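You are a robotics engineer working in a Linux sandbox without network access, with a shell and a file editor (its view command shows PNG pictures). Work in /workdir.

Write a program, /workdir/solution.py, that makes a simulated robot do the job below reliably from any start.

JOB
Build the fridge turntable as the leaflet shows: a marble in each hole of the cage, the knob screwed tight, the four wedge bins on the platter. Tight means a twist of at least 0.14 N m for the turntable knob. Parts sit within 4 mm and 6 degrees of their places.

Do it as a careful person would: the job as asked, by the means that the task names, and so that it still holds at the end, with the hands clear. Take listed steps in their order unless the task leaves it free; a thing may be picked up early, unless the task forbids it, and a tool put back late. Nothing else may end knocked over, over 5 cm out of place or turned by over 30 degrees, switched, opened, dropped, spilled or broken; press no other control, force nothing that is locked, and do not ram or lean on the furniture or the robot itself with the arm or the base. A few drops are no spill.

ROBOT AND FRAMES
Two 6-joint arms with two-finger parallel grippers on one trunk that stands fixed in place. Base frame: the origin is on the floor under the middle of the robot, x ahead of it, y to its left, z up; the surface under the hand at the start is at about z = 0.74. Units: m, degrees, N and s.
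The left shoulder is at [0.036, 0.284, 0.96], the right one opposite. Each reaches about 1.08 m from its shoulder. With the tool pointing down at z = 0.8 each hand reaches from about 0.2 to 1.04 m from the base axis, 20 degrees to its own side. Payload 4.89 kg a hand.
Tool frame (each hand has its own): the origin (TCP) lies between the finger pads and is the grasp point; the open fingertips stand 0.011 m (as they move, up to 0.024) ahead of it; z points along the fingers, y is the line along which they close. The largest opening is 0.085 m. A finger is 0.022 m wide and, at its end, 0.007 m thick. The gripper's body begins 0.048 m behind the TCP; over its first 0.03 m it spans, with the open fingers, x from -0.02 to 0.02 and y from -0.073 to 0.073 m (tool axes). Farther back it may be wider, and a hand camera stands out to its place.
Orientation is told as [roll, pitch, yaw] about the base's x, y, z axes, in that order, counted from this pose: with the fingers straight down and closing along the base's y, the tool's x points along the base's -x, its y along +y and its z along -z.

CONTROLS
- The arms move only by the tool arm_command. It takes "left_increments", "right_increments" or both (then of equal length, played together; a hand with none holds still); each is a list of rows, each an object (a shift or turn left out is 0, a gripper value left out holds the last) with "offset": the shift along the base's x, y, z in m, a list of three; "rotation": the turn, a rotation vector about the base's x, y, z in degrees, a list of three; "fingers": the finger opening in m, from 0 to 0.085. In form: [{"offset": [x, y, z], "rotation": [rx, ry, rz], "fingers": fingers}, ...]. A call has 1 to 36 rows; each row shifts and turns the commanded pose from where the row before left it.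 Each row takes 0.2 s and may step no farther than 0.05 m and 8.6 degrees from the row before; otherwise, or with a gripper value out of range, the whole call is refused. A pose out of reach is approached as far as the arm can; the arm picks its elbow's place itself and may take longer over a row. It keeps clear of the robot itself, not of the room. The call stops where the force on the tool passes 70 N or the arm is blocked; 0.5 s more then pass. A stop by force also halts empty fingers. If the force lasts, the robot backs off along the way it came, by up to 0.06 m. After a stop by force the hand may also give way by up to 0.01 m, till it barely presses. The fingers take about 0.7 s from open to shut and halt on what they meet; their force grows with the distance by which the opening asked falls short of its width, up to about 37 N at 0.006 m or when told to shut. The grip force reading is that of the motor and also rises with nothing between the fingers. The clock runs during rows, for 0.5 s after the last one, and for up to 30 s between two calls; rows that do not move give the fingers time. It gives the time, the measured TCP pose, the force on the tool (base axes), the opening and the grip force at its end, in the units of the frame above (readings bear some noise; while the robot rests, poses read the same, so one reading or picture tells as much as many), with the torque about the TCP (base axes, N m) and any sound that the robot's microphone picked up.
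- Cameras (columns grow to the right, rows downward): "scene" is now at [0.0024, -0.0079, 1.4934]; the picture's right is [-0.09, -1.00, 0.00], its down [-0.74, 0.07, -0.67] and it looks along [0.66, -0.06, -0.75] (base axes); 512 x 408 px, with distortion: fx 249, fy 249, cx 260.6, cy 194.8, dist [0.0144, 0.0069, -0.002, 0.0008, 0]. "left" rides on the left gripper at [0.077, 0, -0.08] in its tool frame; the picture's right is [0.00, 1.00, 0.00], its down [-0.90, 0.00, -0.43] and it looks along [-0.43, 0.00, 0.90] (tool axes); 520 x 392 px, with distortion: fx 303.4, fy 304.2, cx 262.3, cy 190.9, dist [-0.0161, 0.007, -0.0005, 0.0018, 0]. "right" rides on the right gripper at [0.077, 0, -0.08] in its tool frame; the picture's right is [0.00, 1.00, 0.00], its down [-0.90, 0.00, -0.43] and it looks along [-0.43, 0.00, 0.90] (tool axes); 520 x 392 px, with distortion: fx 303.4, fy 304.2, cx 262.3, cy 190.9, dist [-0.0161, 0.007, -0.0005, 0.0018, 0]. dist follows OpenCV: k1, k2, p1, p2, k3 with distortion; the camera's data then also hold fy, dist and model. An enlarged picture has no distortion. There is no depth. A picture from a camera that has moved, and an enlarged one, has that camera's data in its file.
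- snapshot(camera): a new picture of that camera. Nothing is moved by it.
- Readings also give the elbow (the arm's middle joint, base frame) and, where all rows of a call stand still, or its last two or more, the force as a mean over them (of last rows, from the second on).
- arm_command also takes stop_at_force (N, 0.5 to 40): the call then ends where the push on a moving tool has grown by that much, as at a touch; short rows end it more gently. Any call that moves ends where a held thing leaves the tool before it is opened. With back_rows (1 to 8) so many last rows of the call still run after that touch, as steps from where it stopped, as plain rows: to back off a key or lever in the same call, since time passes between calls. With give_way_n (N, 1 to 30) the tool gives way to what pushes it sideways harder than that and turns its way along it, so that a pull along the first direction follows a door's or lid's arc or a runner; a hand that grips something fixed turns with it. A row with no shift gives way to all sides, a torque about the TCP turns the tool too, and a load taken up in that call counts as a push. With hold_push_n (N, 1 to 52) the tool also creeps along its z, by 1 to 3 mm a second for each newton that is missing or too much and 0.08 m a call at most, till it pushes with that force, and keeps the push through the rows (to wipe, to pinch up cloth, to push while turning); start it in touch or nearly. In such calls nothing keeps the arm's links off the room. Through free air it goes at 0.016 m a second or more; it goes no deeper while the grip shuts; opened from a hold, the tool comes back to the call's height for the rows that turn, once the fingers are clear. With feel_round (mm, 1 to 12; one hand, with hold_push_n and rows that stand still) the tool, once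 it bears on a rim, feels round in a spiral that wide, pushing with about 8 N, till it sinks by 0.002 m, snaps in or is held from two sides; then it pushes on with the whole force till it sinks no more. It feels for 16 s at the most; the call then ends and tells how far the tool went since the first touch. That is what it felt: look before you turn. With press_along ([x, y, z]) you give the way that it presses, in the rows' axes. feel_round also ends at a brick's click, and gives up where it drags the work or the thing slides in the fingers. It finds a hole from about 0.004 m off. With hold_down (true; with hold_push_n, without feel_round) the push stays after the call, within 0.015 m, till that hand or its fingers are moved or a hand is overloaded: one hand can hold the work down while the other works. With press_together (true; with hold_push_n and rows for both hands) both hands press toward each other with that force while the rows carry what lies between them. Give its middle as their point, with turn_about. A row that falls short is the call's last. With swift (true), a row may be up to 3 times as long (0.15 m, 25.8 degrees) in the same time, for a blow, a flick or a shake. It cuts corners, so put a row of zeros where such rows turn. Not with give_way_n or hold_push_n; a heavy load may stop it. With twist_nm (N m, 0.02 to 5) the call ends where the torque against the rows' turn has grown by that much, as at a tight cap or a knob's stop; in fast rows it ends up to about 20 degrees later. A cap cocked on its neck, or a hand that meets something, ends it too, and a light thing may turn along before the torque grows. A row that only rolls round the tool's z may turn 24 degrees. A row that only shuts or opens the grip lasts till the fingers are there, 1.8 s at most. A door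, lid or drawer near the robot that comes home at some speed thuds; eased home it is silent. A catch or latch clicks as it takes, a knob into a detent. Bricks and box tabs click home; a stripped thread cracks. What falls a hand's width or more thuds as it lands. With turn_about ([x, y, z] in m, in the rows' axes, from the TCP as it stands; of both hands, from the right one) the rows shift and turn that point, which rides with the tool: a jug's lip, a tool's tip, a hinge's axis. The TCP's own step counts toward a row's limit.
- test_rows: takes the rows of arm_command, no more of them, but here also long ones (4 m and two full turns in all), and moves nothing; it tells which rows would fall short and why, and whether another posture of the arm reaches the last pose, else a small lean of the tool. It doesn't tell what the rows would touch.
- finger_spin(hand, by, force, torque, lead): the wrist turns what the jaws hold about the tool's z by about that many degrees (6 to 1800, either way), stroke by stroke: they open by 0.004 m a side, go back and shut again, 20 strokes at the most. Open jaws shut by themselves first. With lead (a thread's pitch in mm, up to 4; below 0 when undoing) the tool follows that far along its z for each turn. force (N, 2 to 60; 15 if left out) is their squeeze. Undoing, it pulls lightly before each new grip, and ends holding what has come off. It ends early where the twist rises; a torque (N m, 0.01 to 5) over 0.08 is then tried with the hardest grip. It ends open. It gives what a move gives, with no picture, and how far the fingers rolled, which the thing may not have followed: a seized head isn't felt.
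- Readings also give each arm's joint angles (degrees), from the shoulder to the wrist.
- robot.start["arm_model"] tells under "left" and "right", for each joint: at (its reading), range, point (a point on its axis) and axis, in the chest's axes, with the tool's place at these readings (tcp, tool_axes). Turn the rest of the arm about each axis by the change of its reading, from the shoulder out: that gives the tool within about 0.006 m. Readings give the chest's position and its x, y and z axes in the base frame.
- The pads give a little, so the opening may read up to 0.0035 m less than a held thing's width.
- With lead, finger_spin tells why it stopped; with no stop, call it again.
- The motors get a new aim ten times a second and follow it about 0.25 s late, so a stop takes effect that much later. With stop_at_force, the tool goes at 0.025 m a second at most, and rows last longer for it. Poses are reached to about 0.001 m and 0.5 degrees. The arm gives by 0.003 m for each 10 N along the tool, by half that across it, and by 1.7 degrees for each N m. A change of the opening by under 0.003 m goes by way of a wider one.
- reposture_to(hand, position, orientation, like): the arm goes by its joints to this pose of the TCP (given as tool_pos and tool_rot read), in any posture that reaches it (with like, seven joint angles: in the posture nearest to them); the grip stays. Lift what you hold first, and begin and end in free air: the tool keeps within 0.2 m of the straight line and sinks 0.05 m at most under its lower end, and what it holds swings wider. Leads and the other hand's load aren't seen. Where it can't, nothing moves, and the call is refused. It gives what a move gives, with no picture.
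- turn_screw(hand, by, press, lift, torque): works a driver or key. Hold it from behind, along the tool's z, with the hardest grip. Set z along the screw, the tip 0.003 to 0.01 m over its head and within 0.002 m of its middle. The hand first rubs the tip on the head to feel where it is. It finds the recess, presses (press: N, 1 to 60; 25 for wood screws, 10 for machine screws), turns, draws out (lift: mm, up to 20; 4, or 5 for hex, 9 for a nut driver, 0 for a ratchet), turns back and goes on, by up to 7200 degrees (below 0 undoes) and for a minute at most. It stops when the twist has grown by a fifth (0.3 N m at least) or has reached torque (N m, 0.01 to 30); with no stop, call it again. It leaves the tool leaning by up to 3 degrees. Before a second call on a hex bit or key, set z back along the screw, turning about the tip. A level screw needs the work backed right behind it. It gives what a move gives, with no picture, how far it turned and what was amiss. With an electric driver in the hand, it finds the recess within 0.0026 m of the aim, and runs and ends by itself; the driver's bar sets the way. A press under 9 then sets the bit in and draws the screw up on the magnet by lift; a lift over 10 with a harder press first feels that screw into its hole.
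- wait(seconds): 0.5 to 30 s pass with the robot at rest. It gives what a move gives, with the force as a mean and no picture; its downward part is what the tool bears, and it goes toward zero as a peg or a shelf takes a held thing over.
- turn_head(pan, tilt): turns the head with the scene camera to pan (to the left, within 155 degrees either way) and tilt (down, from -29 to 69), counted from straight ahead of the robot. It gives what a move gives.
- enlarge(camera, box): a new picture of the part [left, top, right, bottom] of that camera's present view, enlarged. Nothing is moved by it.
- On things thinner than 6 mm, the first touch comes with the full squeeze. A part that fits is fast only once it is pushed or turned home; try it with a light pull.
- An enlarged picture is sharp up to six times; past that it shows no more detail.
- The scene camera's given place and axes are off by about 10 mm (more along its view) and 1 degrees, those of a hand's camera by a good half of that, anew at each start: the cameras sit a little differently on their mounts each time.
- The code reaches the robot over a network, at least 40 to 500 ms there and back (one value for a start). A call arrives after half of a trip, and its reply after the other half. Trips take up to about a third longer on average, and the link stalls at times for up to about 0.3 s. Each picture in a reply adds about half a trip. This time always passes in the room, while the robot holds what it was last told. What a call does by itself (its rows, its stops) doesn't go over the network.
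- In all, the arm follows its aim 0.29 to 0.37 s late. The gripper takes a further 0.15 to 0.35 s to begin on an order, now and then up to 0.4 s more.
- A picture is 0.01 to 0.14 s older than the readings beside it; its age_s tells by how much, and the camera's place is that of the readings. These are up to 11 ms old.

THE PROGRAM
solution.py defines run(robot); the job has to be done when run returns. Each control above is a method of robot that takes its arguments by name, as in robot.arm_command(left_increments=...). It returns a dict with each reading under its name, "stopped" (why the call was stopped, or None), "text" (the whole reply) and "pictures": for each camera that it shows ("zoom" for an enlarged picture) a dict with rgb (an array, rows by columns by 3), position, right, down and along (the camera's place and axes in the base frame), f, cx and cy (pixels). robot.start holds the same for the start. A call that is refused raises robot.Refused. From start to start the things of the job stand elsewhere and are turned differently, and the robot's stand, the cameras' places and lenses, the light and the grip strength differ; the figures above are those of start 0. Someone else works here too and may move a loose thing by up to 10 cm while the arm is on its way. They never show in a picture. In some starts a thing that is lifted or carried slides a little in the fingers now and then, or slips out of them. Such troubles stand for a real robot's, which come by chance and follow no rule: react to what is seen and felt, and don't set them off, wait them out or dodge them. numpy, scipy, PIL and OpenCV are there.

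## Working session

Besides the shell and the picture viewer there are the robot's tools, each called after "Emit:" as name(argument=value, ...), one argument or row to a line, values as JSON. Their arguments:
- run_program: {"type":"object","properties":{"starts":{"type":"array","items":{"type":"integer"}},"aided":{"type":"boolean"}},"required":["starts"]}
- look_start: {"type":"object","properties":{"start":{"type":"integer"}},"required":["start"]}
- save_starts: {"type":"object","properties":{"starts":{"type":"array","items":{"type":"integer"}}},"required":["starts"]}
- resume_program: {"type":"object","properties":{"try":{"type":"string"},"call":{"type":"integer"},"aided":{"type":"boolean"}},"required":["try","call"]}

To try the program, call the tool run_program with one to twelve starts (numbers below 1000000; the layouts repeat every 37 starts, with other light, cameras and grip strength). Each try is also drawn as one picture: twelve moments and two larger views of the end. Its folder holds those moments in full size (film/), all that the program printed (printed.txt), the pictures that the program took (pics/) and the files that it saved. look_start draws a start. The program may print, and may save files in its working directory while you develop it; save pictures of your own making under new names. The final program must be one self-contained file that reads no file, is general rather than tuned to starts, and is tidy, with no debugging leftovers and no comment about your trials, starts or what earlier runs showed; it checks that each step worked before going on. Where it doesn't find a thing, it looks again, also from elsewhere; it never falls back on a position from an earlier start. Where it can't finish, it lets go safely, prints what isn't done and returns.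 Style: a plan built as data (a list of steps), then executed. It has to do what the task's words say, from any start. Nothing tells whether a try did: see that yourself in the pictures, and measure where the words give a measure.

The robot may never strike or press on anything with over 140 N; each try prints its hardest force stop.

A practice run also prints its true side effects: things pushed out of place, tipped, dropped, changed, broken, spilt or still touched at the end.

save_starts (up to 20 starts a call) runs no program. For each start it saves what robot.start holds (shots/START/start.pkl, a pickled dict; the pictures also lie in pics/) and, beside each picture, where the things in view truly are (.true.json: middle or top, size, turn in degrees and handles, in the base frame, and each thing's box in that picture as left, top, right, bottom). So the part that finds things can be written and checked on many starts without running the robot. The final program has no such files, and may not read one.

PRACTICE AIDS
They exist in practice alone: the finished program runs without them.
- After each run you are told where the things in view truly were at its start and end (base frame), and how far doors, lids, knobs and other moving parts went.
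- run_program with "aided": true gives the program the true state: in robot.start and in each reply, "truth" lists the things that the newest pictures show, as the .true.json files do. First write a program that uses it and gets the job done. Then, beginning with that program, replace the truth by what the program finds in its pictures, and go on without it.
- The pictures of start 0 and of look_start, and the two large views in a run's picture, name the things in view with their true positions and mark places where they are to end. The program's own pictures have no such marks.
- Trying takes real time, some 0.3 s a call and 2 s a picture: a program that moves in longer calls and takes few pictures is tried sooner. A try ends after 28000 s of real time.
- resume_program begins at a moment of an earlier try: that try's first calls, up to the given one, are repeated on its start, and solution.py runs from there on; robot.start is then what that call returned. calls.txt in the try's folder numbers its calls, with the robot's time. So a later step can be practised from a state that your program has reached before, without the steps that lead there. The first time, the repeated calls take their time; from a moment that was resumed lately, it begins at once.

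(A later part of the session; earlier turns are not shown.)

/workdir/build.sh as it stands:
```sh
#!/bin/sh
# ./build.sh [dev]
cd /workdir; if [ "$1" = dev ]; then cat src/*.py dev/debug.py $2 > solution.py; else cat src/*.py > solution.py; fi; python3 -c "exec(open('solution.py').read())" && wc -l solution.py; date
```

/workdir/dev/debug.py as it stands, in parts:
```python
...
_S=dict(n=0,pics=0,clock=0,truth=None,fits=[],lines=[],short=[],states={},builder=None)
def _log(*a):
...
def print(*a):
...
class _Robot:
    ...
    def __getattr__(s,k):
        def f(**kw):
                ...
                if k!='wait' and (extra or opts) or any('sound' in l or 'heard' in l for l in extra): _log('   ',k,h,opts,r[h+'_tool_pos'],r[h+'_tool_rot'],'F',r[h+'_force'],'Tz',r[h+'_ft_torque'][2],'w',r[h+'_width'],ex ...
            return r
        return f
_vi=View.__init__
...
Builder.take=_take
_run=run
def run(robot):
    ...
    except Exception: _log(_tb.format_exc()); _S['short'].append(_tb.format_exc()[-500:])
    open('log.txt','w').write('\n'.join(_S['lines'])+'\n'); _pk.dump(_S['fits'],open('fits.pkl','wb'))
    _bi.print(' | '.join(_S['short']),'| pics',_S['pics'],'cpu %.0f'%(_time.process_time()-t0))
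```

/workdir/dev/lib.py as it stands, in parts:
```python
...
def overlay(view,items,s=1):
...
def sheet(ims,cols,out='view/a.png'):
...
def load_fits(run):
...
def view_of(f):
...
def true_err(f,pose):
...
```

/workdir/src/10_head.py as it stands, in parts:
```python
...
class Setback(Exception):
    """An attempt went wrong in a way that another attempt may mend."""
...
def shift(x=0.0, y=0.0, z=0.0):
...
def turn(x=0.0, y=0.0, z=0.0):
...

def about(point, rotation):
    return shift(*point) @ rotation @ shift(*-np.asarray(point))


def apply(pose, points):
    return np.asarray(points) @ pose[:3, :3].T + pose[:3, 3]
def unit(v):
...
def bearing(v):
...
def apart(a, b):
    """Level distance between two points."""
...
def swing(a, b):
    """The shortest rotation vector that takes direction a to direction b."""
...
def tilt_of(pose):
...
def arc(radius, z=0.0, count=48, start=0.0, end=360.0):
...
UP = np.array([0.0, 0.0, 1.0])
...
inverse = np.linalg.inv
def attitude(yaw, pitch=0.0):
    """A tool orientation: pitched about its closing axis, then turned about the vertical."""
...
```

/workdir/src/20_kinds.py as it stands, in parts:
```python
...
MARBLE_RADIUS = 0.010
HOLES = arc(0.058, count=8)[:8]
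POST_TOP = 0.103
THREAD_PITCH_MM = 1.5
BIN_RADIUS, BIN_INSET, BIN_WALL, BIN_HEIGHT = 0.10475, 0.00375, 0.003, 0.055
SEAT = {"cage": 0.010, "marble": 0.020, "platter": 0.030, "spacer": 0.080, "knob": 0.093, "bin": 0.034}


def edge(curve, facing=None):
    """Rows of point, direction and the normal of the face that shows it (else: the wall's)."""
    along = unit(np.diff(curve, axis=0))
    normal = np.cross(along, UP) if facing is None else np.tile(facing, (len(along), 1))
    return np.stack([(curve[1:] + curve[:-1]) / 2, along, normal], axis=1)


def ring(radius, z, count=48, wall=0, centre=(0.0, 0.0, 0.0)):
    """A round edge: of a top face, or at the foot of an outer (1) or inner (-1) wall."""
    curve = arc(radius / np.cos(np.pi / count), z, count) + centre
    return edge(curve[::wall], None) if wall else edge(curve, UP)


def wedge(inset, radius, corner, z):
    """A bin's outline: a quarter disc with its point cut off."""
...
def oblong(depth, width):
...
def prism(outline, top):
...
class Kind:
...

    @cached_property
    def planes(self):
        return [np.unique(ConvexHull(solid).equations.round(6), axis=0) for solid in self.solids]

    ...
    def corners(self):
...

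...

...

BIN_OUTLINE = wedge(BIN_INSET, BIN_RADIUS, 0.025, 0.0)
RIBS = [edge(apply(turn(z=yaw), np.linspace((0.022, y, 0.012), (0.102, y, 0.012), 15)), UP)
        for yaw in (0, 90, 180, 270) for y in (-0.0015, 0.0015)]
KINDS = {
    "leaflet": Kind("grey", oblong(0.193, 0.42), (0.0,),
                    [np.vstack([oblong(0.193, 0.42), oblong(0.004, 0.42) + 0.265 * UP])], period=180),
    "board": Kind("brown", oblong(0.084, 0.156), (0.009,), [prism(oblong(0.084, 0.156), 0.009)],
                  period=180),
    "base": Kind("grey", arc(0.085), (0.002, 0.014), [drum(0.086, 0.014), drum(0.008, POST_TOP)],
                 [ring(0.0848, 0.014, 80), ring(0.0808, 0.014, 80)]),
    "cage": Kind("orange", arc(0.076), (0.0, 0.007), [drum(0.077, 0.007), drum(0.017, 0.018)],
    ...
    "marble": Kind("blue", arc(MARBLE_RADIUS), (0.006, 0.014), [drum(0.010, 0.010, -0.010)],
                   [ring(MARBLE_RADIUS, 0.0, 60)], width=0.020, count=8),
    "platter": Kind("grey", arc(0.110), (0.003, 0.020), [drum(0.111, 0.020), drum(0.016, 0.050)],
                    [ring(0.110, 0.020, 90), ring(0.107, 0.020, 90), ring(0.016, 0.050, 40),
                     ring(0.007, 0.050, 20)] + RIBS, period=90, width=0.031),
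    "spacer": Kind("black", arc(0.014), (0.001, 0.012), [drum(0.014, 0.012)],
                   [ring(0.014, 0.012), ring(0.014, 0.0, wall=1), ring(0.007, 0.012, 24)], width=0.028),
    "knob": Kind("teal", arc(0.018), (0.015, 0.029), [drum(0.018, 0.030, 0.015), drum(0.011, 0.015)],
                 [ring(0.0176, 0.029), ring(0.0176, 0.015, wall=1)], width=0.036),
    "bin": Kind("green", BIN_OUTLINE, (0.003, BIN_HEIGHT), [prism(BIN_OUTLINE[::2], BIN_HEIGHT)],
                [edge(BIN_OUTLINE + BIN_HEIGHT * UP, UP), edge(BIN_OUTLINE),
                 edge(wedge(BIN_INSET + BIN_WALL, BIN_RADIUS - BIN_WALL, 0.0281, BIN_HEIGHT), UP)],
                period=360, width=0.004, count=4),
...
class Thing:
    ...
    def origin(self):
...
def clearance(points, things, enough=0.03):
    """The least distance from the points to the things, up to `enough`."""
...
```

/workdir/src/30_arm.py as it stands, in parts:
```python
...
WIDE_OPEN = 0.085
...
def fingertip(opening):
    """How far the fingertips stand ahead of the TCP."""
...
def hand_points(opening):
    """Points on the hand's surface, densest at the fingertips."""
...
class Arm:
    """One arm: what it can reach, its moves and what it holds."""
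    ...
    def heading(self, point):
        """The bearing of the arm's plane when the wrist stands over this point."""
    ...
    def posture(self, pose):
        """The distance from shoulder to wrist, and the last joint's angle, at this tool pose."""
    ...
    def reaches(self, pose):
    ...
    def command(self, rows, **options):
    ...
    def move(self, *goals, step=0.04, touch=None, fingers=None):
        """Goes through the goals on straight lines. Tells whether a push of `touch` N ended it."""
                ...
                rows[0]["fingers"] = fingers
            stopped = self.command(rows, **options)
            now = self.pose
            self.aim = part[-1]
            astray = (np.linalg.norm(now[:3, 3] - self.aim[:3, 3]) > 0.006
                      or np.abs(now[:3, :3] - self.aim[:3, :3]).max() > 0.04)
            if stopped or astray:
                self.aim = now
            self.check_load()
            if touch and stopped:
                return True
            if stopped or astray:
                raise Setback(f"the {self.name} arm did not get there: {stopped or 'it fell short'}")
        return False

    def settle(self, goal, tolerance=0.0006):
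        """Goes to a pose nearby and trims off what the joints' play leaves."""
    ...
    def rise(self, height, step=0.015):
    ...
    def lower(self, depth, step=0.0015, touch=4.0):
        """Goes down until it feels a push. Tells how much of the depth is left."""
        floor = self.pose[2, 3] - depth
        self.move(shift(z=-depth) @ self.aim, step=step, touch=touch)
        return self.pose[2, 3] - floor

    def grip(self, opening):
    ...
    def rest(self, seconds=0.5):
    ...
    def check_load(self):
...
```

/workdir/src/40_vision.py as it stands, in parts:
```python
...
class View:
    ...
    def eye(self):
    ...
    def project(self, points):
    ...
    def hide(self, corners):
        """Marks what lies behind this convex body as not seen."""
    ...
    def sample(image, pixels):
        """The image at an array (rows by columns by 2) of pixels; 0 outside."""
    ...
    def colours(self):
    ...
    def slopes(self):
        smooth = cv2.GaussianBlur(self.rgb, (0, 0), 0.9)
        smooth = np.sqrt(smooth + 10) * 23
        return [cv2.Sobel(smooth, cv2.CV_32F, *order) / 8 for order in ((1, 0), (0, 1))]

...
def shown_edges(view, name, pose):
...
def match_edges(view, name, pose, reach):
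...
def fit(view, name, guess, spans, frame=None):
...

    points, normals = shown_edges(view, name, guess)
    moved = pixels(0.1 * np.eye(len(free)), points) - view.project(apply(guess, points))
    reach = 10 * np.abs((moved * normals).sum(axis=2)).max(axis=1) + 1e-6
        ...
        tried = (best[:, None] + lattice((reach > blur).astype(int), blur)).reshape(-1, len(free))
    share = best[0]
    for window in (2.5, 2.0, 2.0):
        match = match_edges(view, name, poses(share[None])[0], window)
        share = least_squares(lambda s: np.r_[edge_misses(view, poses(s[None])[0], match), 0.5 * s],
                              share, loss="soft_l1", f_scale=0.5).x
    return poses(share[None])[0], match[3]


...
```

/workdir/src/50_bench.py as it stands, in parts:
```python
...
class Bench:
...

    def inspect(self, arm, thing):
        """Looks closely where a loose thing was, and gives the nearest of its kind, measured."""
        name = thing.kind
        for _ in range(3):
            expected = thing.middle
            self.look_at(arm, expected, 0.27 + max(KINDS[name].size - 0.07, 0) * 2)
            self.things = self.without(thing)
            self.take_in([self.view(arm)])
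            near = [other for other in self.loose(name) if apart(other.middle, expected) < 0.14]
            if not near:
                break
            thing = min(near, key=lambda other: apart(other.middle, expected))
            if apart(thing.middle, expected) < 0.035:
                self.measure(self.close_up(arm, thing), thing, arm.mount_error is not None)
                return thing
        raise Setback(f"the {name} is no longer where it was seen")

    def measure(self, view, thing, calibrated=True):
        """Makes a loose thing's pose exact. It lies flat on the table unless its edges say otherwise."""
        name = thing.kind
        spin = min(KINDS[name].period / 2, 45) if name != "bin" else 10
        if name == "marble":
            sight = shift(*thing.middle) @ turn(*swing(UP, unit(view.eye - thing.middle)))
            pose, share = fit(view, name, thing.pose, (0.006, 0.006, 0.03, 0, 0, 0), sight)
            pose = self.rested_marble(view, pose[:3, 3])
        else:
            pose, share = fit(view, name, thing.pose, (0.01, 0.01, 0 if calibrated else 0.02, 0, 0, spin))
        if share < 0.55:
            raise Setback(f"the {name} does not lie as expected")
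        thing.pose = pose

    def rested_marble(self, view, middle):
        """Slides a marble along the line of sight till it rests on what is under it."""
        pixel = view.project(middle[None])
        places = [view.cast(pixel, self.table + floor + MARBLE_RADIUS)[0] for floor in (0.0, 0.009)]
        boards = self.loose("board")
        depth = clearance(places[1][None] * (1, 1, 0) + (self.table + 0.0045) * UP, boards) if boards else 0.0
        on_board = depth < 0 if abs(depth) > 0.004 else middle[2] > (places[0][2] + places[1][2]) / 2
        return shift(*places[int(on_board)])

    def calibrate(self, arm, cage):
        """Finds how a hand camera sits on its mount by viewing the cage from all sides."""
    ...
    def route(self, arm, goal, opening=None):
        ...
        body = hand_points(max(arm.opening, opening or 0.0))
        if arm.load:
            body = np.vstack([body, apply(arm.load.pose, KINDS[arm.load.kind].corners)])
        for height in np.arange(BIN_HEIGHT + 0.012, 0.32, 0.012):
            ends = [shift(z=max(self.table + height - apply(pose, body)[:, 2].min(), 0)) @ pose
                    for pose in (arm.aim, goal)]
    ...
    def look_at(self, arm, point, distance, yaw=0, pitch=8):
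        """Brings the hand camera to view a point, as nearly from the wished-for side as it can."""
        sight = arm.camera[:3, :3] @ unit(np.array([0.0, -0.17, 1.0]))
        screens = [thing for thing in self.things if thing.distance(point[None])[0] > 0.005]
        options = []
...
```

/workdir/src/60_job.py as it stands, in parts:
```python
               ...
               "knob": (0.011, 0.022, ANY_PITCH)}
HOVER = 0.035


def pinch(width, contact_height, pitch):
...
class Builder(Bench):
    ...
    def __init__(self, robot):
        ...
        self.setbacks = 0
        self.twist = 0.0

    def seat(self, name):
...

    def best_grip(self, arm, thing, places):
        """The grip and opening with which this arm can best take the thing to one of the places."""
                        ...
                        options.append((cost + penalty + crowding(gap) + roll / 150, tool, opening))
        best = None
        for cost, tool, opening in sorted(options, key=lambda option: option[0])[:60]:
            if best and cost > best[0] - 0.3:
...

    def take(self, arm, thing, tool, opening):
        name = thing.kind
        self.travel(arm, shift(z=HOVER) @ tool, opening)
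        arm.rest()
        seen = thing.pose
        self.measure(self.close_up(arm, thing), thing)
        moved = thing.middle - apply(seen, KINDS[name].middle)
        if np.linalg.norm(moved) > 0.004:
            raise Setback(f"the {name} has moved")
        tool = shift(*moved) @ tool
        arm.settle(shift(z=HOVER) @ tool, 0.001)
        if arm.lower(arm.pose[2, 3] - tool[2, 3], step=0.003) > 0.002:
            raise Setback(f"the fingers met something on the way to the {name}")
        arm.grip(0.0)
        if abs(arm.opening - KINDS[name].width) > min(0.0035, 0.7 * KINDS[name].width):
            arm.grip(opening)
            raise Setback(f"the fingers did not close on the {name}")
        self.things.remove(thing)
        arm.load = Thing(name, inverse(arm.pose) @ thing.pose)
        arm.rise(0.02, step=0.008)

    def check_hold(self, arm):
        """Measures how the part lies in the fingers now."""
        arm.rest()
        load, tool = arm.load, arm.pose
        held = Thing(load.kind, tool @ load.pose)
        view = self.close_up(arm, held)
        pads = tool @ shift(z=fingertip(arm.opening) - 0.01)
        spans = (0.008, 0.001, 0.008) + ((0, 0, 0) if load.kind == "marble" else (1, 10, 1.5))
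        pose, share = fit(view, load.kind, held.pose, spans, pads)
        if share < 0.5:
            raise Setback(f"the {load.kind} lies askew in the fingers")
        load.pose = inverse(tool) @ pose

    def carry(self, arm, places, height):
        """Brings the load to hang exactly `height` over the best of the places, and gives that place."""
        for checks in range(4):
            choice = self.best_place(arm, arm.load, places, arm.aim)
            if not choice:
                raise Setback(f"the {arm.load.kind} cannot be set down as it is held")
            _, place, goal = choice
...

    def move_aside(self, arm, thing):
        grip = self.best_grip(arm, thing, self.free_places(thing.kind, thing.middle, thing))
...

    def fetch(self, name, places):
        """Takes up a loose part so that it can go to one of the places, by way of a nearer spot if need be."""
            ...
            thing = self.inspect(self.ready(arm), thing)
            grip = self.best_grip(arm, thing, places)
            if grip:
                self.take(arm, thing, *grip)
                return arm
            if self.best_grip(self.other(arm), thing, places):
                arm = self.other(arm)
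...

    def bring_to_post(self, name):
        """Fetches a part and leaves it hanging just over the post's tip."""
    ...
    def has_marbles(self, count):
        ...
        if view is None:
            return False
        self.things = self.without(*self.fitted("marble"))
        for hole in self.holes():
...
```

```bash
cd /workdir && python3 - <<'EOF'
import re
def sub(f,a,b):
    s=open(f).read(); assert s.count(a)==1,(f,a,s.count(a)); open(f,'w').write(s.replace(a,b))
f='src/10_head.py'
sub(f,'''def about(point, rotation):
    return shift(*point) @ rotation @ shift(*-np.asarray(point))


''','')
f='src/20_kinds.py'
sub(f,'''def edge(curve, facing=None):
    """Rows of point, direction and the normal of the face that shows it (else: the wall's)."""
    along = unit(np.diff(curve, axis=0))
    normal = np.cross(along, UP) if facing is None else np.tile(facing, (len(along), 1))
    return np.stack([(curve[1:] + curve[:-1]) / 2, along, normal], axis=1)


def ring(radius, z, count=48, wall=0, centre=(0.0, 0.0, 0.0)):
    """A round edge: of a top face, or at the foot of an outer (1) or inner (-1) wall."""
    curve = arc(radius / np.cos(np.pi / count), z, count) + centre
    return edge(curve[::wall], None) if wall else edge(curve, UP)
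''','''def edge(curve, facing=TOP):
    """Rows of point, direction and the side from which it shows, along a counterclockwise curve."""
    along = unit(np.diff(curve, axis=0))
    normal = facing[0] * np.cross(along, UP) + facing[1] * UP
    return np.stack([(curve[1:] + curve[:-1]) / 2, along, normal], axis=1)


def ring(radius, z, count=48, facing=TOP, centre=(0.0, 0.0, 0.0)):
    return edge(arc(radius / np.cos(np.pi / count), z, count) + centre, facing)


def lobes(z):
    """The outline of the knob's head."""
    return arc(0.0174 + 0.0005 * np.cos(np.linspace(0, 24 * np.pi, 97)), z, 96)


def border(corners, count):
    sides = [np.linspace(a, b, count, endpoint=False) for a, b in zip(corners, np.roll(corners, -1, axis=0))]
    return np.vstack(sides + [corners[0]])
''')
sub(f,'''"bin": 0.034}
''','''"bin": 0.034}
TOP, NEAR_SIDE, FAR_SIDE = (0, 1), (1, 0), (-1, 0.15)    # whence an edge shows: outward and upward
''')
sub(f,'''[prism(oblong(0.084, 0.156), 0.009)],
                  period=180),''','''[prism(oblong(0.084, 0.156), 0.009)],
                  [edge(border(oblong(0.084, 0.156) + 0.009 * UP, 20))]
                  + [ring(0.007, 0.009, 12, centre=(x, y, 0))
                     for x in (-0.02, 0.02) for y in (-0.054, -0.018, 0.018, 0.054)], period=180),''')
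sub(f,'[ring(MARBLE_RADIUS, 0.0, 60)]','[ring(0.0099, 0.0, 60)]')
sub(f,'''[ring(0.110, 0.020, 90), ring(0.107, 0.020, 90), ring(0.016, 0.050, 40),
                     ring(0.007, 0.050, 20)] + RIBS''','''[ring(0.110, 0.020, 90), ring(0.107, 0.020, 90), ring(0.107, 0.004, 60, FAR_SIDE),
                     ring(0.016, 0.050, 40), ring(0.0055, 0.049, 20)] + RIBS''')
sub(f,'[ring(0.014, 0.012), ring(0.014, 0.0, wall=1), ring(0.007, 0.012, 24)]','[ring(0.014, 0.0118, 60, FAR_SIDE), ring(0.014, 0.0002, 60, NEAR_SIDE)]')
sub(f,'[ring(0.0176, 0.029), ring(0.0176, 0.015, wall=1)], width=0.036','[edge(lobes(0.029), FAR_SIDE), edge(lobes(0.0155), NEAR_SIDE)], period=30, width=0.036')
sub(f,'''[edge(BIN_OUTLINE + BIN_HEIGHT * UP, UP), edge(BIN_OUTLINE),
                 edge(wedge(BIN_INSET + BIN_WALL, BIN_RADIUS - BIN_WALL, 0.0281, BIN_HEIGHT), UP)],''','''[edge(BIN_OUTLINE + BIN_HEIGHT * UP), edge(BIN_OUTLINE, NEAR_SIDE),
                 edge(wedge(BIN_INSET + BIN_WALL, BIN_RADIUS - BIN_WALL, 0.0281, BIN_HEIGHT))],''')
f='src/40_vision.py'
sub(f,'''        smooth = np.sqrt(smooth + 10) * 23
''','')
sub(f,'''    share = best[0]
    for window in (2.5, 2.0, 2.0):
        match = match_edges(view, name, poses(share[None])[0], window)
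        share = least_squares(lambda s: np.r_[edge_misses(view, poses(s[None])[0], match), 0.5 * s],
                              share, loss="soft_l1", f_scale=0.5).x
    return poses(share[None])[0], match[3]
''','''    return max(polish(np.zeros(len(free))), polish(best[0]), key=lambda result: result[1])
''')
sub(f,'''    points, normals = shown_edges(view, name, guess)
    moved =''','''    def polish(shares):
        for window in (3.0, 2.0, 2.0):
            match = match_edges(view, name, poses(shares[None])[0], window)
            shares = least_squares(lambda s: np.r_[edge_misses(view, poses(s[None])[0], match), 0.5 * s],
                                   shares, loss="soft_l1", f_scale=0.5).x
        pose = poses(shares[None])[0]
        return pose, match_edges(view, name, pose, 1.5)[3]

    points, normals = shown_edges(view, name, guess)
    moved =''')
EOF
cat > dev/refit.py <<'EOF'
exec(open('/workdir/dev/lib.py').read())
E={}
for run in sys.argv[1:]:
    F=load_fits(run)
    for k,f in enumerate(F):
        if f['name'] and f['who'][1]!='calibrate':
            e0=true_err(f,f['guess'])
            if e0 is not None and np.abs(e0).max()>20: key=(f['name'],f['who'][0],'absent')
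            else: key=(f['name'],f['who'][0],'')
            p,q=fit(view_of(f),f['name'],f['guess'],np.array(f['spans'])+(np.array([0,0,0,0,0,15]) if f['name']=='knob' and f['spans'][5]<5 else 0),f['frame']); e=true_err(f,p)
            E.setdefault(key,[]).append((np.abs(e).max() if e is not None else -1,q,run[4:],k))
for key in sorted(E):
    r=E[key]; w=max(r); lo=min(r,key=lambda x:x[1])
    print(key,len(r),'q %.2f..%.2f..%.2f'%(lo[1],np.median([x[1] for x in r]),max(x[1] for x in r)),lo[2:],'err med %.1f max %.1f'%(np.median([x[0] for x in r]),w[0]),w[2:])
EOF
python3 dev/refit.py 007_start0 007_start1 007_start5
```

```text
('base', 'inspect', '') 3 q 1.00..1.00..1.00 ('start0', 16) err med 0.7 max 0.9 ('start1', 16)
('cage', 'carry', '') 4 q 0.88..0.92..0.95 ('start5', 21) err med 0.5 max 1.2 ('start1', 21)
('cage', 'has_marbles', '') 60 q 0.85..0.93..0.98 ('start0', 85) err med 0.8 max 1.0 ('start5', 29)
('cage', 'inspect', '') 6 q 1.00..1.00..1.00 ('start0', 2) err med 2.1 max 10.0 ('start0', 2)
('cage', 'is_seated', '') 6 q 0.98..0.99..0.99 ('start1', 22) err med 0.7 max 1.2 ('start5', 23)
('cage', 'take', '') 3 q 0.99..1.00..1.00 ('start0', 20) err med 0.5 max 0.5 ('start5', 20)
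('knob', 'carry', '') 1 q 0.90..0.90..0.90 ('start1', 111) err med -1.0 max -1.0 ('start1', 111)
('knob', 'inspect', '') 6 q 0.54..0.85..0.87 ('start1', 109) err med -1.0 max -1.0 ('start0', 101)
('knob', 'is_seated', '') 16 q 0.17..0.21..0.27 ('start0', 109) err med -1.0 max -1.0 ('start1', 164)
('knob', 'is_seated', 'absent') 4 q 0.22..0.22..0.23 ('start1', 130) err med 893.0 max 893.6 ('start1', 130)
('knob', 'take', '') 6 q 0.88..0.92..0.96 ('start0', 102) err med -1.0 max -1.0 ('start0', 122)
('marble', 'carry', '') 27 q 0.73..0.87..0.97 ('start0', 27) err med 0.7 max 1.7 ('start1', 45)
('marble', 'inspect', '') 30 q 0.77..0.88..0.97 ('start0', 63) err med 2.4 max 5.0 ('start1', 25)
('marble', 'take', '') 30 q 0.65..0.87..1.00 ('start5', 111) err med 1.1 max 2.1 ('start5', 75)
('platter', 'carry', '') 4 q 0.57..0.63..0.66 ('start1', 89) err med 0.5 max 0.6 ('start1', 89)
('platter', 'carry', 'absent') 7 q 0.04..0.05..0.14 ('start1', 98) err med 467.4 max 472.8 ('start1', 131)
('platter', 'inspect', '') 3 q 0.79..0.80..0.84 ('start0', 87) err med 0.8 max 1.1 ('start0', 87)
('platter', 'is_seated', '') 4 q 0.54..0.76..0.81 ('start0', 91) err med 0.5 max 8.0 ('start0', 91)
('platter', 'is_seated', 'absent') 2 q 0.11..0.14..0.17 ('start1', 91) err med 252.6 max 253.5 ('start1', 91)
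('platter', 'take', '') 3 q 0.79..0.81..0.85 ('start0', 88) err med 0.5 max 0.9 ('start0', 88)
('spacer', 'carry', '') 2 q 1.00..1.00..1.00 ('start0', 97) err med 0.7 max 0.9 ('start1', 104)
('spacer', 'inspect', '') 2 q 0.89..0.95..1.00 ('start1', 102) err med 0.6 max 0.9 ('start1', 102)
('spacer', 'is_seated', '') 4 q 0.92..0.94..0.96 ('start1', 106) err med 0.7 max 0.8 ('start1', 107)
('spacer', 'is_seated', 'absent') 2 q 0.27..0.56..0.86 ('start0', 92) err med 203.5 max 205.1 ('start0', 93)
('spacer', 'take', '') 2 q 1.00..1.00..1.00 ('start0', 96) err med 0.6 max 1.0 ('start1', 103)
```

```bash
cd /workdir && cat > dev/reshow.py <<'EOF'
import sys; exec(open('/workdir/dev/lib.py').read())
cols=int(sys.argv[1]); ims=[]
for a in sys.argv[2:]:
    run,k=a.split(':'); f=load_fits(run)[int(k)]; v=view_of(f)
    p,q=fit(v,f['name'],f['guess'],f['spans'],f['frame'])
    im=overlay(v,[],1.5)
    pts=shown_edges(v,f['name'],p)[0]; good=match_edges(v,f['name'],p,1.5)[0]
    for P,c in ((pts,(255,0,0)),(good,(0,200,0))):
        for u in v.project(apply(p,P)): cv2.circle(im,tuple(((u+0.5)*1.5-0.5).round().astype(int).tolist()),1,c,-1)
    cv2.putText(im,a+' %.2f'%q,(5,20),0,0.7,(255,0,0),2); ims.append(im); print(a,q,true_err(f,p))
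sheet(ims,cols)
EOF
python3 dev/reshow.py 2 007_start0:90 007_start1:89
```

```text
007_start0:90 0.81 [-0.38 -0.59 -0.01]
007_start1:89 0.5714285714285714 [-0.13  0.14 -0.56]
```

View /workdir/view/a.png

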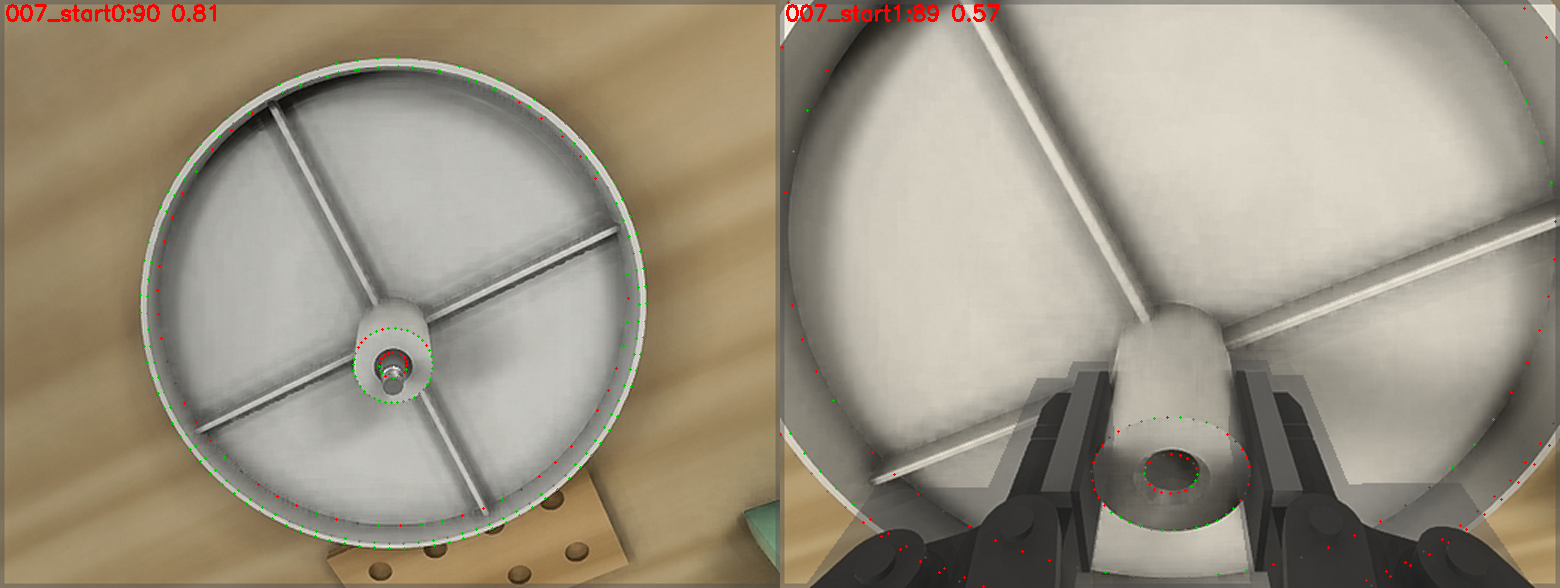

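```bash
cd /workdir && cat > dev/sub.py <<'EOF'
def sub(f,a,b):
    s=open(f).read(); assert s.count(a)==1,(f,a,s.count(a)); open(f,'w').write(s.replace(a,b))
def between(f,a,b,new):
    s=open(f).read(); assert s.count(a)==1,(f,a,s.count(a)); i=s.index(a); j=s.index(b,i+1) if b else len(s); open(f,'w').write(s[:i]+new+s[j:])
EOF
python3 - <<'EOF'
exec(open('dev/sub.py').read())
f='src/20_kinds.py'
sub(f,'(0.102, y, 0.012), 15)), UP)','(0.102, y, 0.012), 15)))')
sub(f,'''ring(0.107, 0.004, 60, FAR_SIDE),
                     ring(0.016, 0.050, 40), ring(0.0055, 0.049, 20)]''','''ring(0.107, 0.004, 24, FAR_SIDE),
                     ring(0.016, 0.050, 40), ring(0.007, 0.050, 16)]''')
EOF
python3 dev/refit.py 007_start0 007_start1 | grep platter; grep -n "finger_spin" -A12 dev/proto.py | head -40; grep -h -i -B2 -A16 "finger_spin\|fingers rolled" runs/005_start0/printed.txt | cut -c1-250 | head -60
```

```text
('platter', 'carry', '') 4 q 0.69..0.75..0.80 ('start1', 90) err med 0.4 max 0.8 ('start1', 90)
('platter', 'carry', 'absent') 7 q 0.01..0.05..0.09 ('start1', 131) err med 467.1 max 471.8 ('start1', 98)
('platter', 'inspect', '') 3 q 0.61..0.87..0.89 ('start1', 95) err med 0.8 max 1.1 ('start0', 87)
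('platter', 'is_seated', '') 4 q 0.90..0.91..0.93 ('start1', 99) err med 0.5 max 0.6 ('start0', 90)
('platter', 'is_seated', 'absent') 2 q 0.11..0.14..0.16 ('start1', 91) err med 251.3 max 253.6 ('start1', 91)
('platter', 'take', '') 3 q 0.84..0.85..0.87 ('start0', 88) err med 0.5 max 0.9 ('start0', 88)
67:        m.last=robot.finger_spin(hand=h,by=1800,force=20,torque=0.22,lead=1.5); m.st(h,'spin')
68-        m.truth(h,'turntable knob')
69-        if 'twist' in m.last['text'] : break
70-    m.up(h,0.98); t=m.truth(h,'turntable platter')[0]
71-    bins=sorted(g('wedge bin'),key=lambda t:t['centre'][1])
72-    for k,b in enumerate(bins[:2]):
73-        ya=b['yaw']+45; u=rz(ya)[:2,0]
74-        p=np.r_[np.array(b['centre'][:2])+u*(0.1025-0.0535*2**.5),0.795-0.025+0.024]
75-        wrap=lambda a:(a+90)%180-90
76-        y0=wrap(ya+90)
77-        m.pick(h,p,rz(y0)@R0,0.03,'bin'); m.up(h,0.95); m.snap(h)
78-        yb=t['yaw']+45+90*k; y1=(y0+yb-ya+180)%360-180
79-        q=B+rz(yb)[:2,0]*0.1033
  down 376.5 [0.7271, -0.0738, 0.8789] [-0.2, -0.1, 0.0] F [0.2, 0.0, 0.5] T [-0.03, -0.03, -0.01] w 0.0362 36.6 stopped in row 12 (right hand): the force on the tool changed by as much as was asked; the commanded pose now lies on the row's line, as 
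  truth turntable knob [([0.727, -0.074, 0.857], 17.0, 4)]
spin 442.9 [0.7264, -0.074, 0.8758] [0.2, -0.7, -129.4] F [-0.3, 0.8, -0.3] T [0.02, 0.01, 0.03] w 0.053 0.1 None ['fingers rolled: 1030.0', 'strokes: 7']
  truth turntable knob [([0.727, -0.074, 0.853], 68.0, 0)]
spin 509.2 [0.7273, -0.0733, 0.8733] [-0.5, -0.6, -129.5] F [0.5, 0.0, -0.1] T [-0.03, 0.01, 0.01] w 0.0519 0.1 None ['fingers rolled: 900.0', 'strokes: 6']
  truth turntable knob [([0.727, -0.074, 0.85], -113.0, 0)]
spin 548.7 [0.7265, -0.0736, 0.874] [-0.7, 0.4, -68.5] F [-0.8, 0.3, 0.4] T [-0.02, -0.04, 0.01] w 0.0528 0.2 the twist at the wrist rose to the torque asked for ['fingers rolled: 306.0', 'strokes: 4', 'stopped: the twist at the wrist rose to the tor
  truth turntable knob [([0.726, -0.074, 0.848], -112.0, 0)]
  truth turntable platter [([0.727, -0.074, 0.795], 107.0, 0)]
   fine 0 [-0.28  0.12 -0.6 ] [-0.13 -0.05 -0.  ]
   fine 1 [ 0.42 -0.48  0.5 ] [-0.13 -0.05 -0.  ]
   fine 2 [-0.48  1.02 -0.8 ] [-0.13 -0.05 -0.  ]
   fine 3 [ 1.12 -0.38  0.5 ] [ 0.35  0.28 -0.  ]
bin at 561.1 [0.8152, -0.4959, 0.7945] [0.2, 0.4, -24.0] F [-0.6, 0.6, 0.6] T [0.02, -0.01, 0.0] w 0.03 0.1 None []
bin shut 562.6 [0.8138, -0.4956, 0.7947] [0.2, 0.5, -24.0] F [-0.4, -0.6, 0.7] T [-0.02, 0.02, -0.03] w 0.0042 33.9 None []
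bin up 564.4 [0.8145, -0.4978, 0.9084] [0.2, 0.5, -24.0] F [0.2, -0.2, -0.3] T [-0.04, 0.03, 0.0] w 0.0042 33.4 None []
  down 583.3 [0.6351, -0.0253, 0.8278] [0.5, 0.1, -117.8] F [-0.3, 0.0, 3.5] T [0.06, -0.06, 0.01] w 0.0042 33.6 None []
  truth wedge bin [([0.475, -0.395, 0.767], 114.0, 0), ([0.658, -0.038, 0.801], 108.0, 0), ([0.979, 0.096, 0.767], -95.0, 0), ([0.937, 0.286, 0.767], -87.0, 0)]
  truth turntable platter [([0.726, -0.073, 0.795], 107.0, 0)]
   fine 0 [139.46 262.48 164.7 ] [  0.27  -1.16 132.1 ]
   fine 1 [139.46 260.28 163.5 ] [  0.17  -1.25 131.6 ]
   fine 2 [139.56 259.38 163.5 ] [  0.17  -1.25 131.6 ]
   fine 3 [139.56 256.98 162.6 ] [  0.88  -1.43 131.  ]
```

```bash
cd /workdir && python3 - <<'EOF'
exec(open('dev/sub.py').read())
f='src/30_arm.py'
between(f,'            stopped = self.command(rows, **options)\n','        return False\n','''            stopped = self.command(rows, **options)
            self.aim = part[-1]
            if not stopped and self.astray():
                self.reading = self.robot.wait(seconds=1.0)
            short = self.astray()
            if stopped or short:
                self.aim = self.pose
            self.check_load()
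            if touch and stopped:
                return True
            if stopped or short:
                raise Setback(f"the {self.name} arm did not get there: {stopped or 'it fell short'}")
''')
sub(f,'''    def settle(self''','''    def astray(self):
        error = self.pose - self.aim
        return np.linalg.norm(error[:3, 3]) > 0.006 or np.abs(error[:3, :3]).max() > 0.04

    def settle(self''')
sub(f,'''        """Goes down until it feels a push. Tells how much of the depth is left."""
        floor = self.pose[2, 3] - depth
        self.move(shift(z=-depth) @ self.aim, step=step, touch=touch)
        return self.pose[2, 3] - floor
''','''        """Goes down by `depth` at most. Tells whether it came to bear on something."""
        return self.move(shift(z=-depth) @ self.aim, step=step, touch=touch)
''')

f='src/40_vision.py'
sub(f,'''    @cached_property
    def slopes''','''    def colour_share(self, thing):
        """How much of a thing's body shows in the thing's colour."""
        kind = KINDS[thing.kind]
        body = np.vstack([kind.middle + share * (kind.solids[0] - kind.middle) for share in (0.3, 0.55, 0.8)])
        return self.sample(self.colours[kind.colour], self.project(apply(thing.pose, body))[None]).mean()

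    @cached_property
    def slopes''')

f='src/50_bench.py'
between(f,'    def inspect(self','    def calibrate(self','''    def inspect(self, arm, thing):
        """Looks closely where a loose thing was, and gives the nearest of its kind, measured."""
        name = thing.kind
        for _ in range(3):
            expected = thing.middle
            self.look_at(arm, expected, 0.27 + max(KINDS[name].size - 0.07, 0) * 2)
            view = self.view(arm)
            self.things = self.without(thing)
            self.take_in([view])
            for board in self.loose("board"):
                if apart(board.middle, expected) < 0.13:
                    pose, share = fit(view, "board", board.pose, (0.015, 0.015, 0, 0, 0, 8))
                    board.pose = pose if share > 0.6 else board.pose
            near = [other for other in self.loose(name) if apart(other.middle, expected) < 0.14]
            if not near:
                break
            thing = min(near, key=lambda other: apart(other.middle, expected))
            if apart(thing.middle, expected) < 0.035:
                if name == "marble":
                    self.triangulate(arm, thing)
                else:
                    self.measure(arm, thing)
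                return thing
        raise Setback(f"the {name} is no longer where it was seen")

    def measure(self, arm, thing):
        """Makes the pose of a loose thing in view exact."""
        name = thing.kind
        spin = min(KINDS[name].period / 2, 45) if name != "bin" else 10
        depth = 0.02 if arm.mount_error is None else 0
        pose, share = fit(self.close_up(arm, thing), name, thing.pose, (0.01, 0.01, depth, 0, 0, spin))
        if share < 0.55:
            raise Setback(f"the {name} does not lie as expected")
        thing.pose = pose

    def triangulate(self, arm, marble):
        """Finds a marble in view from two sides, as it may lie on the table or on something else."""
        sides = [arm.aim @ shift(y=y) for y in (0.07, -0.07)]
        aside = max(sides, key=lambda pose: clearance(apply(pose, hand_points(WIDE_OPEN)), self.things)
                    + arm.reaches(pose) - 0.01 * arm.posture(pose)[0])
        weights, middles = [], []
        for standpoint in (None, aside):
            if standpoint is not None:
                self.travel(arm, standpoint)
                arm.rest()
            view = self.close_up(arm, marble, 0.02)
            sight = unit(view.eye - marble.middle)
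            marble.pose, share = fit(view, "marble", marble.pose, (0.008, 0.008, 0.03, 0, 0, 0),
                                     shift(*marble.middle) @ turn(*swing(UP, sight)))
            if share < 0.5:
                raise Setback("the marble does not lie as expected")
            weights.append(np.eye(3) - 0.998 * np.outer(sight, sight))
            middles.append(weights[-1] @ marble.middle)
        x, y, z = np.linalg.solve(sum(weights), sum(middles))
        marble.pose = shift(x, y, max(z, self.table + MARBLE_RADIUS))

''')
sub(f,'''        sight = arm.camera[:3, :3] @ unit(np.array([0.0, -0.17, 1.0]))
''','''        if arm.load:
            raise Setback(f"the {arm.name} hand is not free")
        sight = arm.camera[:3, :3] @ unit(np.array([0.0, -0.17, 1.0]))
''')

f='src/60_job.py'
sub(f,'''        self.twist = 0.0
''','''        self.failed_grips = []
        self.twist_felt = False
''')
between(f,'    def best_grip(self','        best = None\n','''    def best_grip(self, arm, thing, places, lean=90):
        """The grip and opening with which this arm can best take the thing to one of the places."""
        things = self.without(thing)
        options = []
        for tool, cost in grips(thing):
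            if 180 - tilt_of(tool) < lean and arm.reaches(tool) and arm.reaches(shift(z=0.08) @ tool):
                cost += sum(3 for failed in self.failed_grips
                            if apart(failed[:3, 3], tool[:3, 3]) < 0.02 and abs(failed[:3, 1] @ tool[:3, 1]) > 0.85)
                for extra, penalty in ((0.016, 0.0), (0.008, 1.0)):
                    opening = round(KINDS[thing.kind].width + extra, 3)
                    gap = clearance(apply(tool, hand_points(opening)), things)
                    if gap > 0.001:
                        roll = abs(arm.posture(tool)[1])
                        options.append((cost + penalty + crowding(gap) + roll / 150, tool, opening))
''')
between(f,'    def take(self','    def move_aside(self','''    def take(self, arm, thing, tool, opening):
        name = thing.kind
        self.travel(arm, shift(z=HOVER) @ tool, opening)
        arm.rest()
        seen = thing.pose
        self.measure(arm, thing)
        moved = thing.middle - apply(seen, KINDS[name].middle)
        if np.linalg.norm(moved) > 0.004:
            raise Setback(f"the {name} has moved")
        tool = shift(*moved) @ tool
        self.failed_grips.append(tool)
        arm.settle(shift(z=HOVER) @ tool, 0.001)
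        arm.lower(arm.pose[2, 3] - tool[2, 3], step=0.003)
        if arm.pose[2, 3] - tool[2, 3] > 0.002:
            raise Setback(f"the fingers met something on the way to the {name}")
        arm.grip(0.0)
        if abs(arm.opening - KINDS[name].width) > min(0.0035, 0.7 * KINDS[name].width):
            arm.grip(opening)
            raise Setback(f"the fingers did not close on the {name}")
        self.failed_grips.pop()
        self.things.remove(thing)
        arm.load = Thing(name, inverse(arm.pose) @ thing.pose)
        arm.rise(0.02, step=0.008)

    def check_hold(self, arm):
        """Measures how the part lies in the fingers now."""
        arm.rest()
        held, tool = arm.held, arm.pose
        pads = tool @ shift(z=fingertip(arm.opening) - 0.01)
        turns = {"marble": (0, 0, 0), "knob": (0, 10, 15)}.get(held.kind, (1, 10, 1.5))
        pose, share = fit(self.close_up(arm, held), held.kind, held.pose, (0.008, 0.001, 0.008) + turns, pads)
        if share < 0.5:
            raise Setback(f"the {held.kind} lies askew in the fingers")
        arm.load.pose = inverse(tool) @ pose

    def carry(self, arm, places, height, standoff=(0.0, 0.0, 0.0)):
        """Brings the load to hang exactly `height` over the best of the places, by way of a standoff."""
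        for checks in range(4):
            choice = self.best_place(arm, arm.load, places, arm.aim)
            if not choice:
                raise Setback(f"the {arm.load.kind} cannot be set down as it is held")
            _, place, goal = choice
            goal = shift(z=height) @ goal
            near = shift(*place[:3, :3] @ standoff) @ goal
            change = np.abs(apply(near, CUBE * 0.05) - apply(arm.pose, CUBE * 0.05)).max()
            if checks and change < 0.012:
                arm.settle(goal)
                return
            if change > 0.03:
                self.travel(arm, near)
            else:
                arm.move(near, step=0.01)
            self.check_hold(arm)
        raise Setback(f"the {arm.load.kind} does not stay put in the fingers")

    def let_go(self, arm):
        thing = arm.held
        arm.grip(KINDS[thing.kind].width + 0.009)
        arm.rise(0.04, step=0.008)
        return thing

    def put_down(self, arm):
        """Sets the load on a free spot of the table."""
        choice = self.best_place(arm, arm.load, self.free_places(arm.load.kind, arm.pose[:3, 3]), arm.aim)
        if not choice:
            raise Setback(f"there is no free spot for the {arm.load.kind}")
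        self.travel(arm, shift(z=0.03) @ choice[2])
        arm.lower(0.036, step=0.002)
        self.things.append(self.let_go(arm))
        return self.things[-1]

''')
sub(f,'def fetch(self, name, places):','def fetch(self, name, places, lean=90):')
sub(f,'''            grip = self.best_grip(arm, thing, places)
            if grip:
                self.take(arm, thing, *grip)
                return arm
            if self.best_grip(self.other(arm), thing, places):''','''            grip = self.best_grip(arm, thing, places, lean)
            if grip:
                self.take(arm, thing, *grip)
                return arm
            if self.best_grip(self.other(arm), thing, places, lean):''')
between(f,'    def bring_to_post(self',None,'''    def post_places(self, name):
        return [(self.seat(name) @ turn(z=yaw), 0.0) for yaw in range(0, 360, 15)]

    def over_seat(self, thing):
        return thing.origin[2] - self.table - SEAT[thing.kind]

    def slide_on_post(self, name):
        arm = self.fetch(name, self.post_places(name))
        self.carry(arm, self.post_places(name), POST_TOP - SEAT[name] + 0.014)
        for touch in (4, 6, 8, 10):
            if not arm.lower(self.over_seat(arm.held) + 0.006, step=0.002, touch=touch):
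                raise Setback(f"the {name} meets no seat")
            if self.over_seat(arm.held) < 0.003:
                self.let_go(arm)
                return
        raise Setback(f"the {name} does not go down the post")

    def watcher(self, height, distance):
        arm = next((arm for arm in self.arms if not self.parked(arm)), None) or self.nearest_arm(self.axis)
        self.look_at(self.ready(arm), np.r_[self.axis[:2], self.table + height], distance)
        return arm

    def see_seated(self, name, play=0.0):
        """Looks whether a part sits on the post, at most `play` over its seat, and notes it. Gives the view."""
        kind = KINDS[name]
        part = Thing(name, shift(z=play / 2) @ self.seat(name), fitted=True)
        view = self.close_up(self.watcher(SEAT[name], 0.2 + 1.3 * kind.size), part)
        part.pose = fit(view, name, part.pose, (0.008, 0.008, 0, 0, 0, kind.period / 2))[0]
        lean = 3 if kind.size > 0.05 else 0
        free, share = fit(view, name, part.pose, (0.003, 0.003, 0.006, lean, lean, lean))
        if (share < 0.55 or abs(free[2, 3] - part.origin[2]) > 0.003 + play / 2 or tilt_of(free) > 3
                or (not lean and view.colour_share(part) < 0.3)):
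            return None
        self.things = [thing for thing in self.things if thing.kind != name] + [part]
        if play:
            part.pose = free
        if lean:
            self.axis = part.origin
            self.things = [thing for thing in self.things if thing.kind != "base"]
            self.things.append(Thing("base", shift(*self.axis[:2], self.table), fitted=True))
        return view

    def is_seated(self, name):
        return self.see_seated(name) is not None

    def holes(self):
        return apply(self.fitted("cage")[0].pose, HOLES + MARBLE_RADIUS * UP)

    def set_marble(self, count):
        taken = [marble.origin for marble in self.fitted("marble")]
        places = [(shift(*hole) @ attitude(bearing(self.axis - hole) + off), abs(off) / 40)
                  for hole in self.holes() if all(apart(hole, other) > 0.02 for other in taken)
                  for off in (0, -20, 20, -35, 35)]
        arm = self.fetch("marble", places)
        self.carry(arm, places, 0.03)
        fingers_room = arm.pose[2, 3] - fingertip(arm.opening) - self.table - SEAT["cage"] - 0.0085
        arm.lower(min(self.over_seat(arm.held), fingers_room), step=0.002, touch=3)
        self.let_go(arm)

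    def has_marbles(self, count):
        view = self.see_seated("cage")
        if view is None:
            return False
        marbles = [Thing("marble", shift(*hole), fitted=True) for hole in self.holes()]
        self.things = self.without(*self.fitted("marble"))
        self.things += [marble for marble in marbles if view.colour_share(marble) > 0.4]
        return len(self.fitted("marble")) >= count

    def start_knob(self):
        """Sets the knob on the post's tip and turns it, without letting go, till the thread has caught."""
        arm = self.fetch("knob", self.post_places("knob"), lean=5)
        wound_back = attitude(arm.heading(self.axis) + 145) @ arm.load.pose
        self.carry(arm, [(self.seat("knob") @ turn(z=bearing(wound_back[:3, 0])), 0.0)], THREAD + 0.014)
        if not arm.lower(0.022, step=0.0007, touch=3):
            raise Setback("the knob does not meet the post")
        pivot = np.r_[self.axis[:2] - arm.pose[:2, 3], 0.0]
        arm.command([{"rotation": [0, 0, -8]}] * 36, hold_push_n=3, twist_nm=0.15, turn_about=pivot.tolist())
        arm.aim = arm.pose
        arm.check_load()
        self.let_go(arm)

    def knob_is_on(self):
        return self.see_seated("knob", play=THREAD) is not None

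    def tighten_knob(self):
        knob = self.fitted("knob")[0]
        arm = self.nearest_arm(self.axis)
        lowest, contact, _ = ROUND_GRIPS["knob"]
        tool = (shift(*self.axis[:2], knob.origin[2] + contact) @ turn(z=arm.heading(self.axis))
                @ pinch(KINDS["knob"].width, contact - lowest, 0))
        self.travel(arm, shift(z=HOVER) @ tool, 0.052)
        arm.settle(tool)
        for _ in range(6):
            arm.reading = self.robot.finger_spin(hand=arm.name, by=1800, force=20, torque=TIGHT, lead=THREAD_PITCH_MM)
            arm.aim = arm.pose
            if arm.reading["stopped"]:
                break
        self.twist_felt = "rose to the torque" in (arm.reading["stopped"] or "")
        arm.rise(0.04)

    def knob_is_tight(self):
        return self.twist_felt and self.is_seated("knob")

    def quarters(self):
        platter = self.fitted("platter")[0].pose @ shift(z=SEAT["bin"] - SEAT["platter"])
        return [Thing("bin", platter @ turn(z=yaw), fitted=True) for yaw in (0, 90, 180, 270)]

    def set_bin(self, count):
        free = [place for place in self.quarters()
                if all(apart(place.middle, other.middle) > 0.04 for other in self.fitted("bin"))]
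        places = [(place.pose, 10 * (place.middle - self.axis) @ (-1, 1, 0) + 1.1) for place in free]
        arm = self.fetch("bin", places)
        self.carry(arm, places, 0.024, standoff=(0.012, 0.012, 0.012))
        arm.lower(0.028)
        if self.over_seat(arm.held) > 0.003:
            raise Setback("the bin does not go down into its quarter")
        self.things.append(self.let_go(arm))
        self.things[-1].fitted = True

    def has_bins(self, count):
        platter = self.fitted("platter")[0]
        view = self.close_up(self.watcher(0.06, 0.36), platter, 0.03)
        bare = view.clear.copy()
        for thing in self.fitted("bin") + self.fitted("knob"):
            view.hide(apply(thing.pose, KINDS[thing.kind].corners))
        platter.pose = fit(view, "platter", platter.pose, (0.003, 0.003, 0, 0, 0, 6))[0]
        view.clear = bare
        del view.grain
        self.things = self.without(*self.fitted("bin"))
        for place in self.quarters():
            pose, share = fit(view, "bin", place.pose, (0.004, 0.004, 0.004, 2, 2, 4))
            if share > 0.6 and view.colour_share(place) > 0.5:
                self.things.append(Thing("bin", pose, fitted=True))
        return len(self.fitted("bin")) >= count

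    def back_off(self):
        """After a setback: puts down what is held."""
        for arm in self.arms:
            if arm.load:
                self.put_down(arm)


''')
sub(f,'HOVER = 0.035\n','HOVER = 0.035\nTIGHT = 0.22    # N m, with a margin over the 0.14 asked for\n')
sub('src/20_kinds.py','THREAD_PITCH_MM = 1.5','THREAD, THREAD_PITCH_MM = 0.010, 1.5')
f='dev/debug.py'
sub(f,"            return r\n        return f","                _S.setdefault('all',[]).append('[%d] %s %s %s %s w%s J%s %s'%(_S['n'],k,r[h+'_tool_pos'],r[h+'_tool_rot'],r[h+'_width'],r[h+'_joint angles'],[l for l in r['text'].split('\\n') if not l.startswith(('left','right','chest','head','clock'))]))\n            return r\n        return f")
sub(f,"    open('log.txt','w')","    open('moves.txt','w').write('\\n'.join(_S.get('all',[]))+'\\n'); open('log.txt','w')")
sub(f,"_run=run","""_as=Arm.astray
def _astray(s):
    r=_as(s)
    if r and not s.reading['stopped']: _log('  ASTRAY aim',s.aim[:3,3]*1000,s.aim[:3,2]*100,'posture %.3f %.0f'%s.posture(s.aim),'is',s.pose[:3,3]*1000,s.pose[:3,2]*100,s.reading[s.name+'_joint angles'])
    return r
Arm.astray=_astray
_run=run""")
EOF
./build.sh dev
```

```text
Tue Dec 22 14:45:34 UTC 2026Traceback (most recent call last):
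  File "<string>", line 1, in <module>
    exec(open('solution.py').read())
    ~~~~^^^^^^^^^^^^^^^^^^^^^^^^^^^^
  File "<string>", line 1399, in <module>
AttributeError: type object 'Builder' has no attribute 'screw_knob'
```

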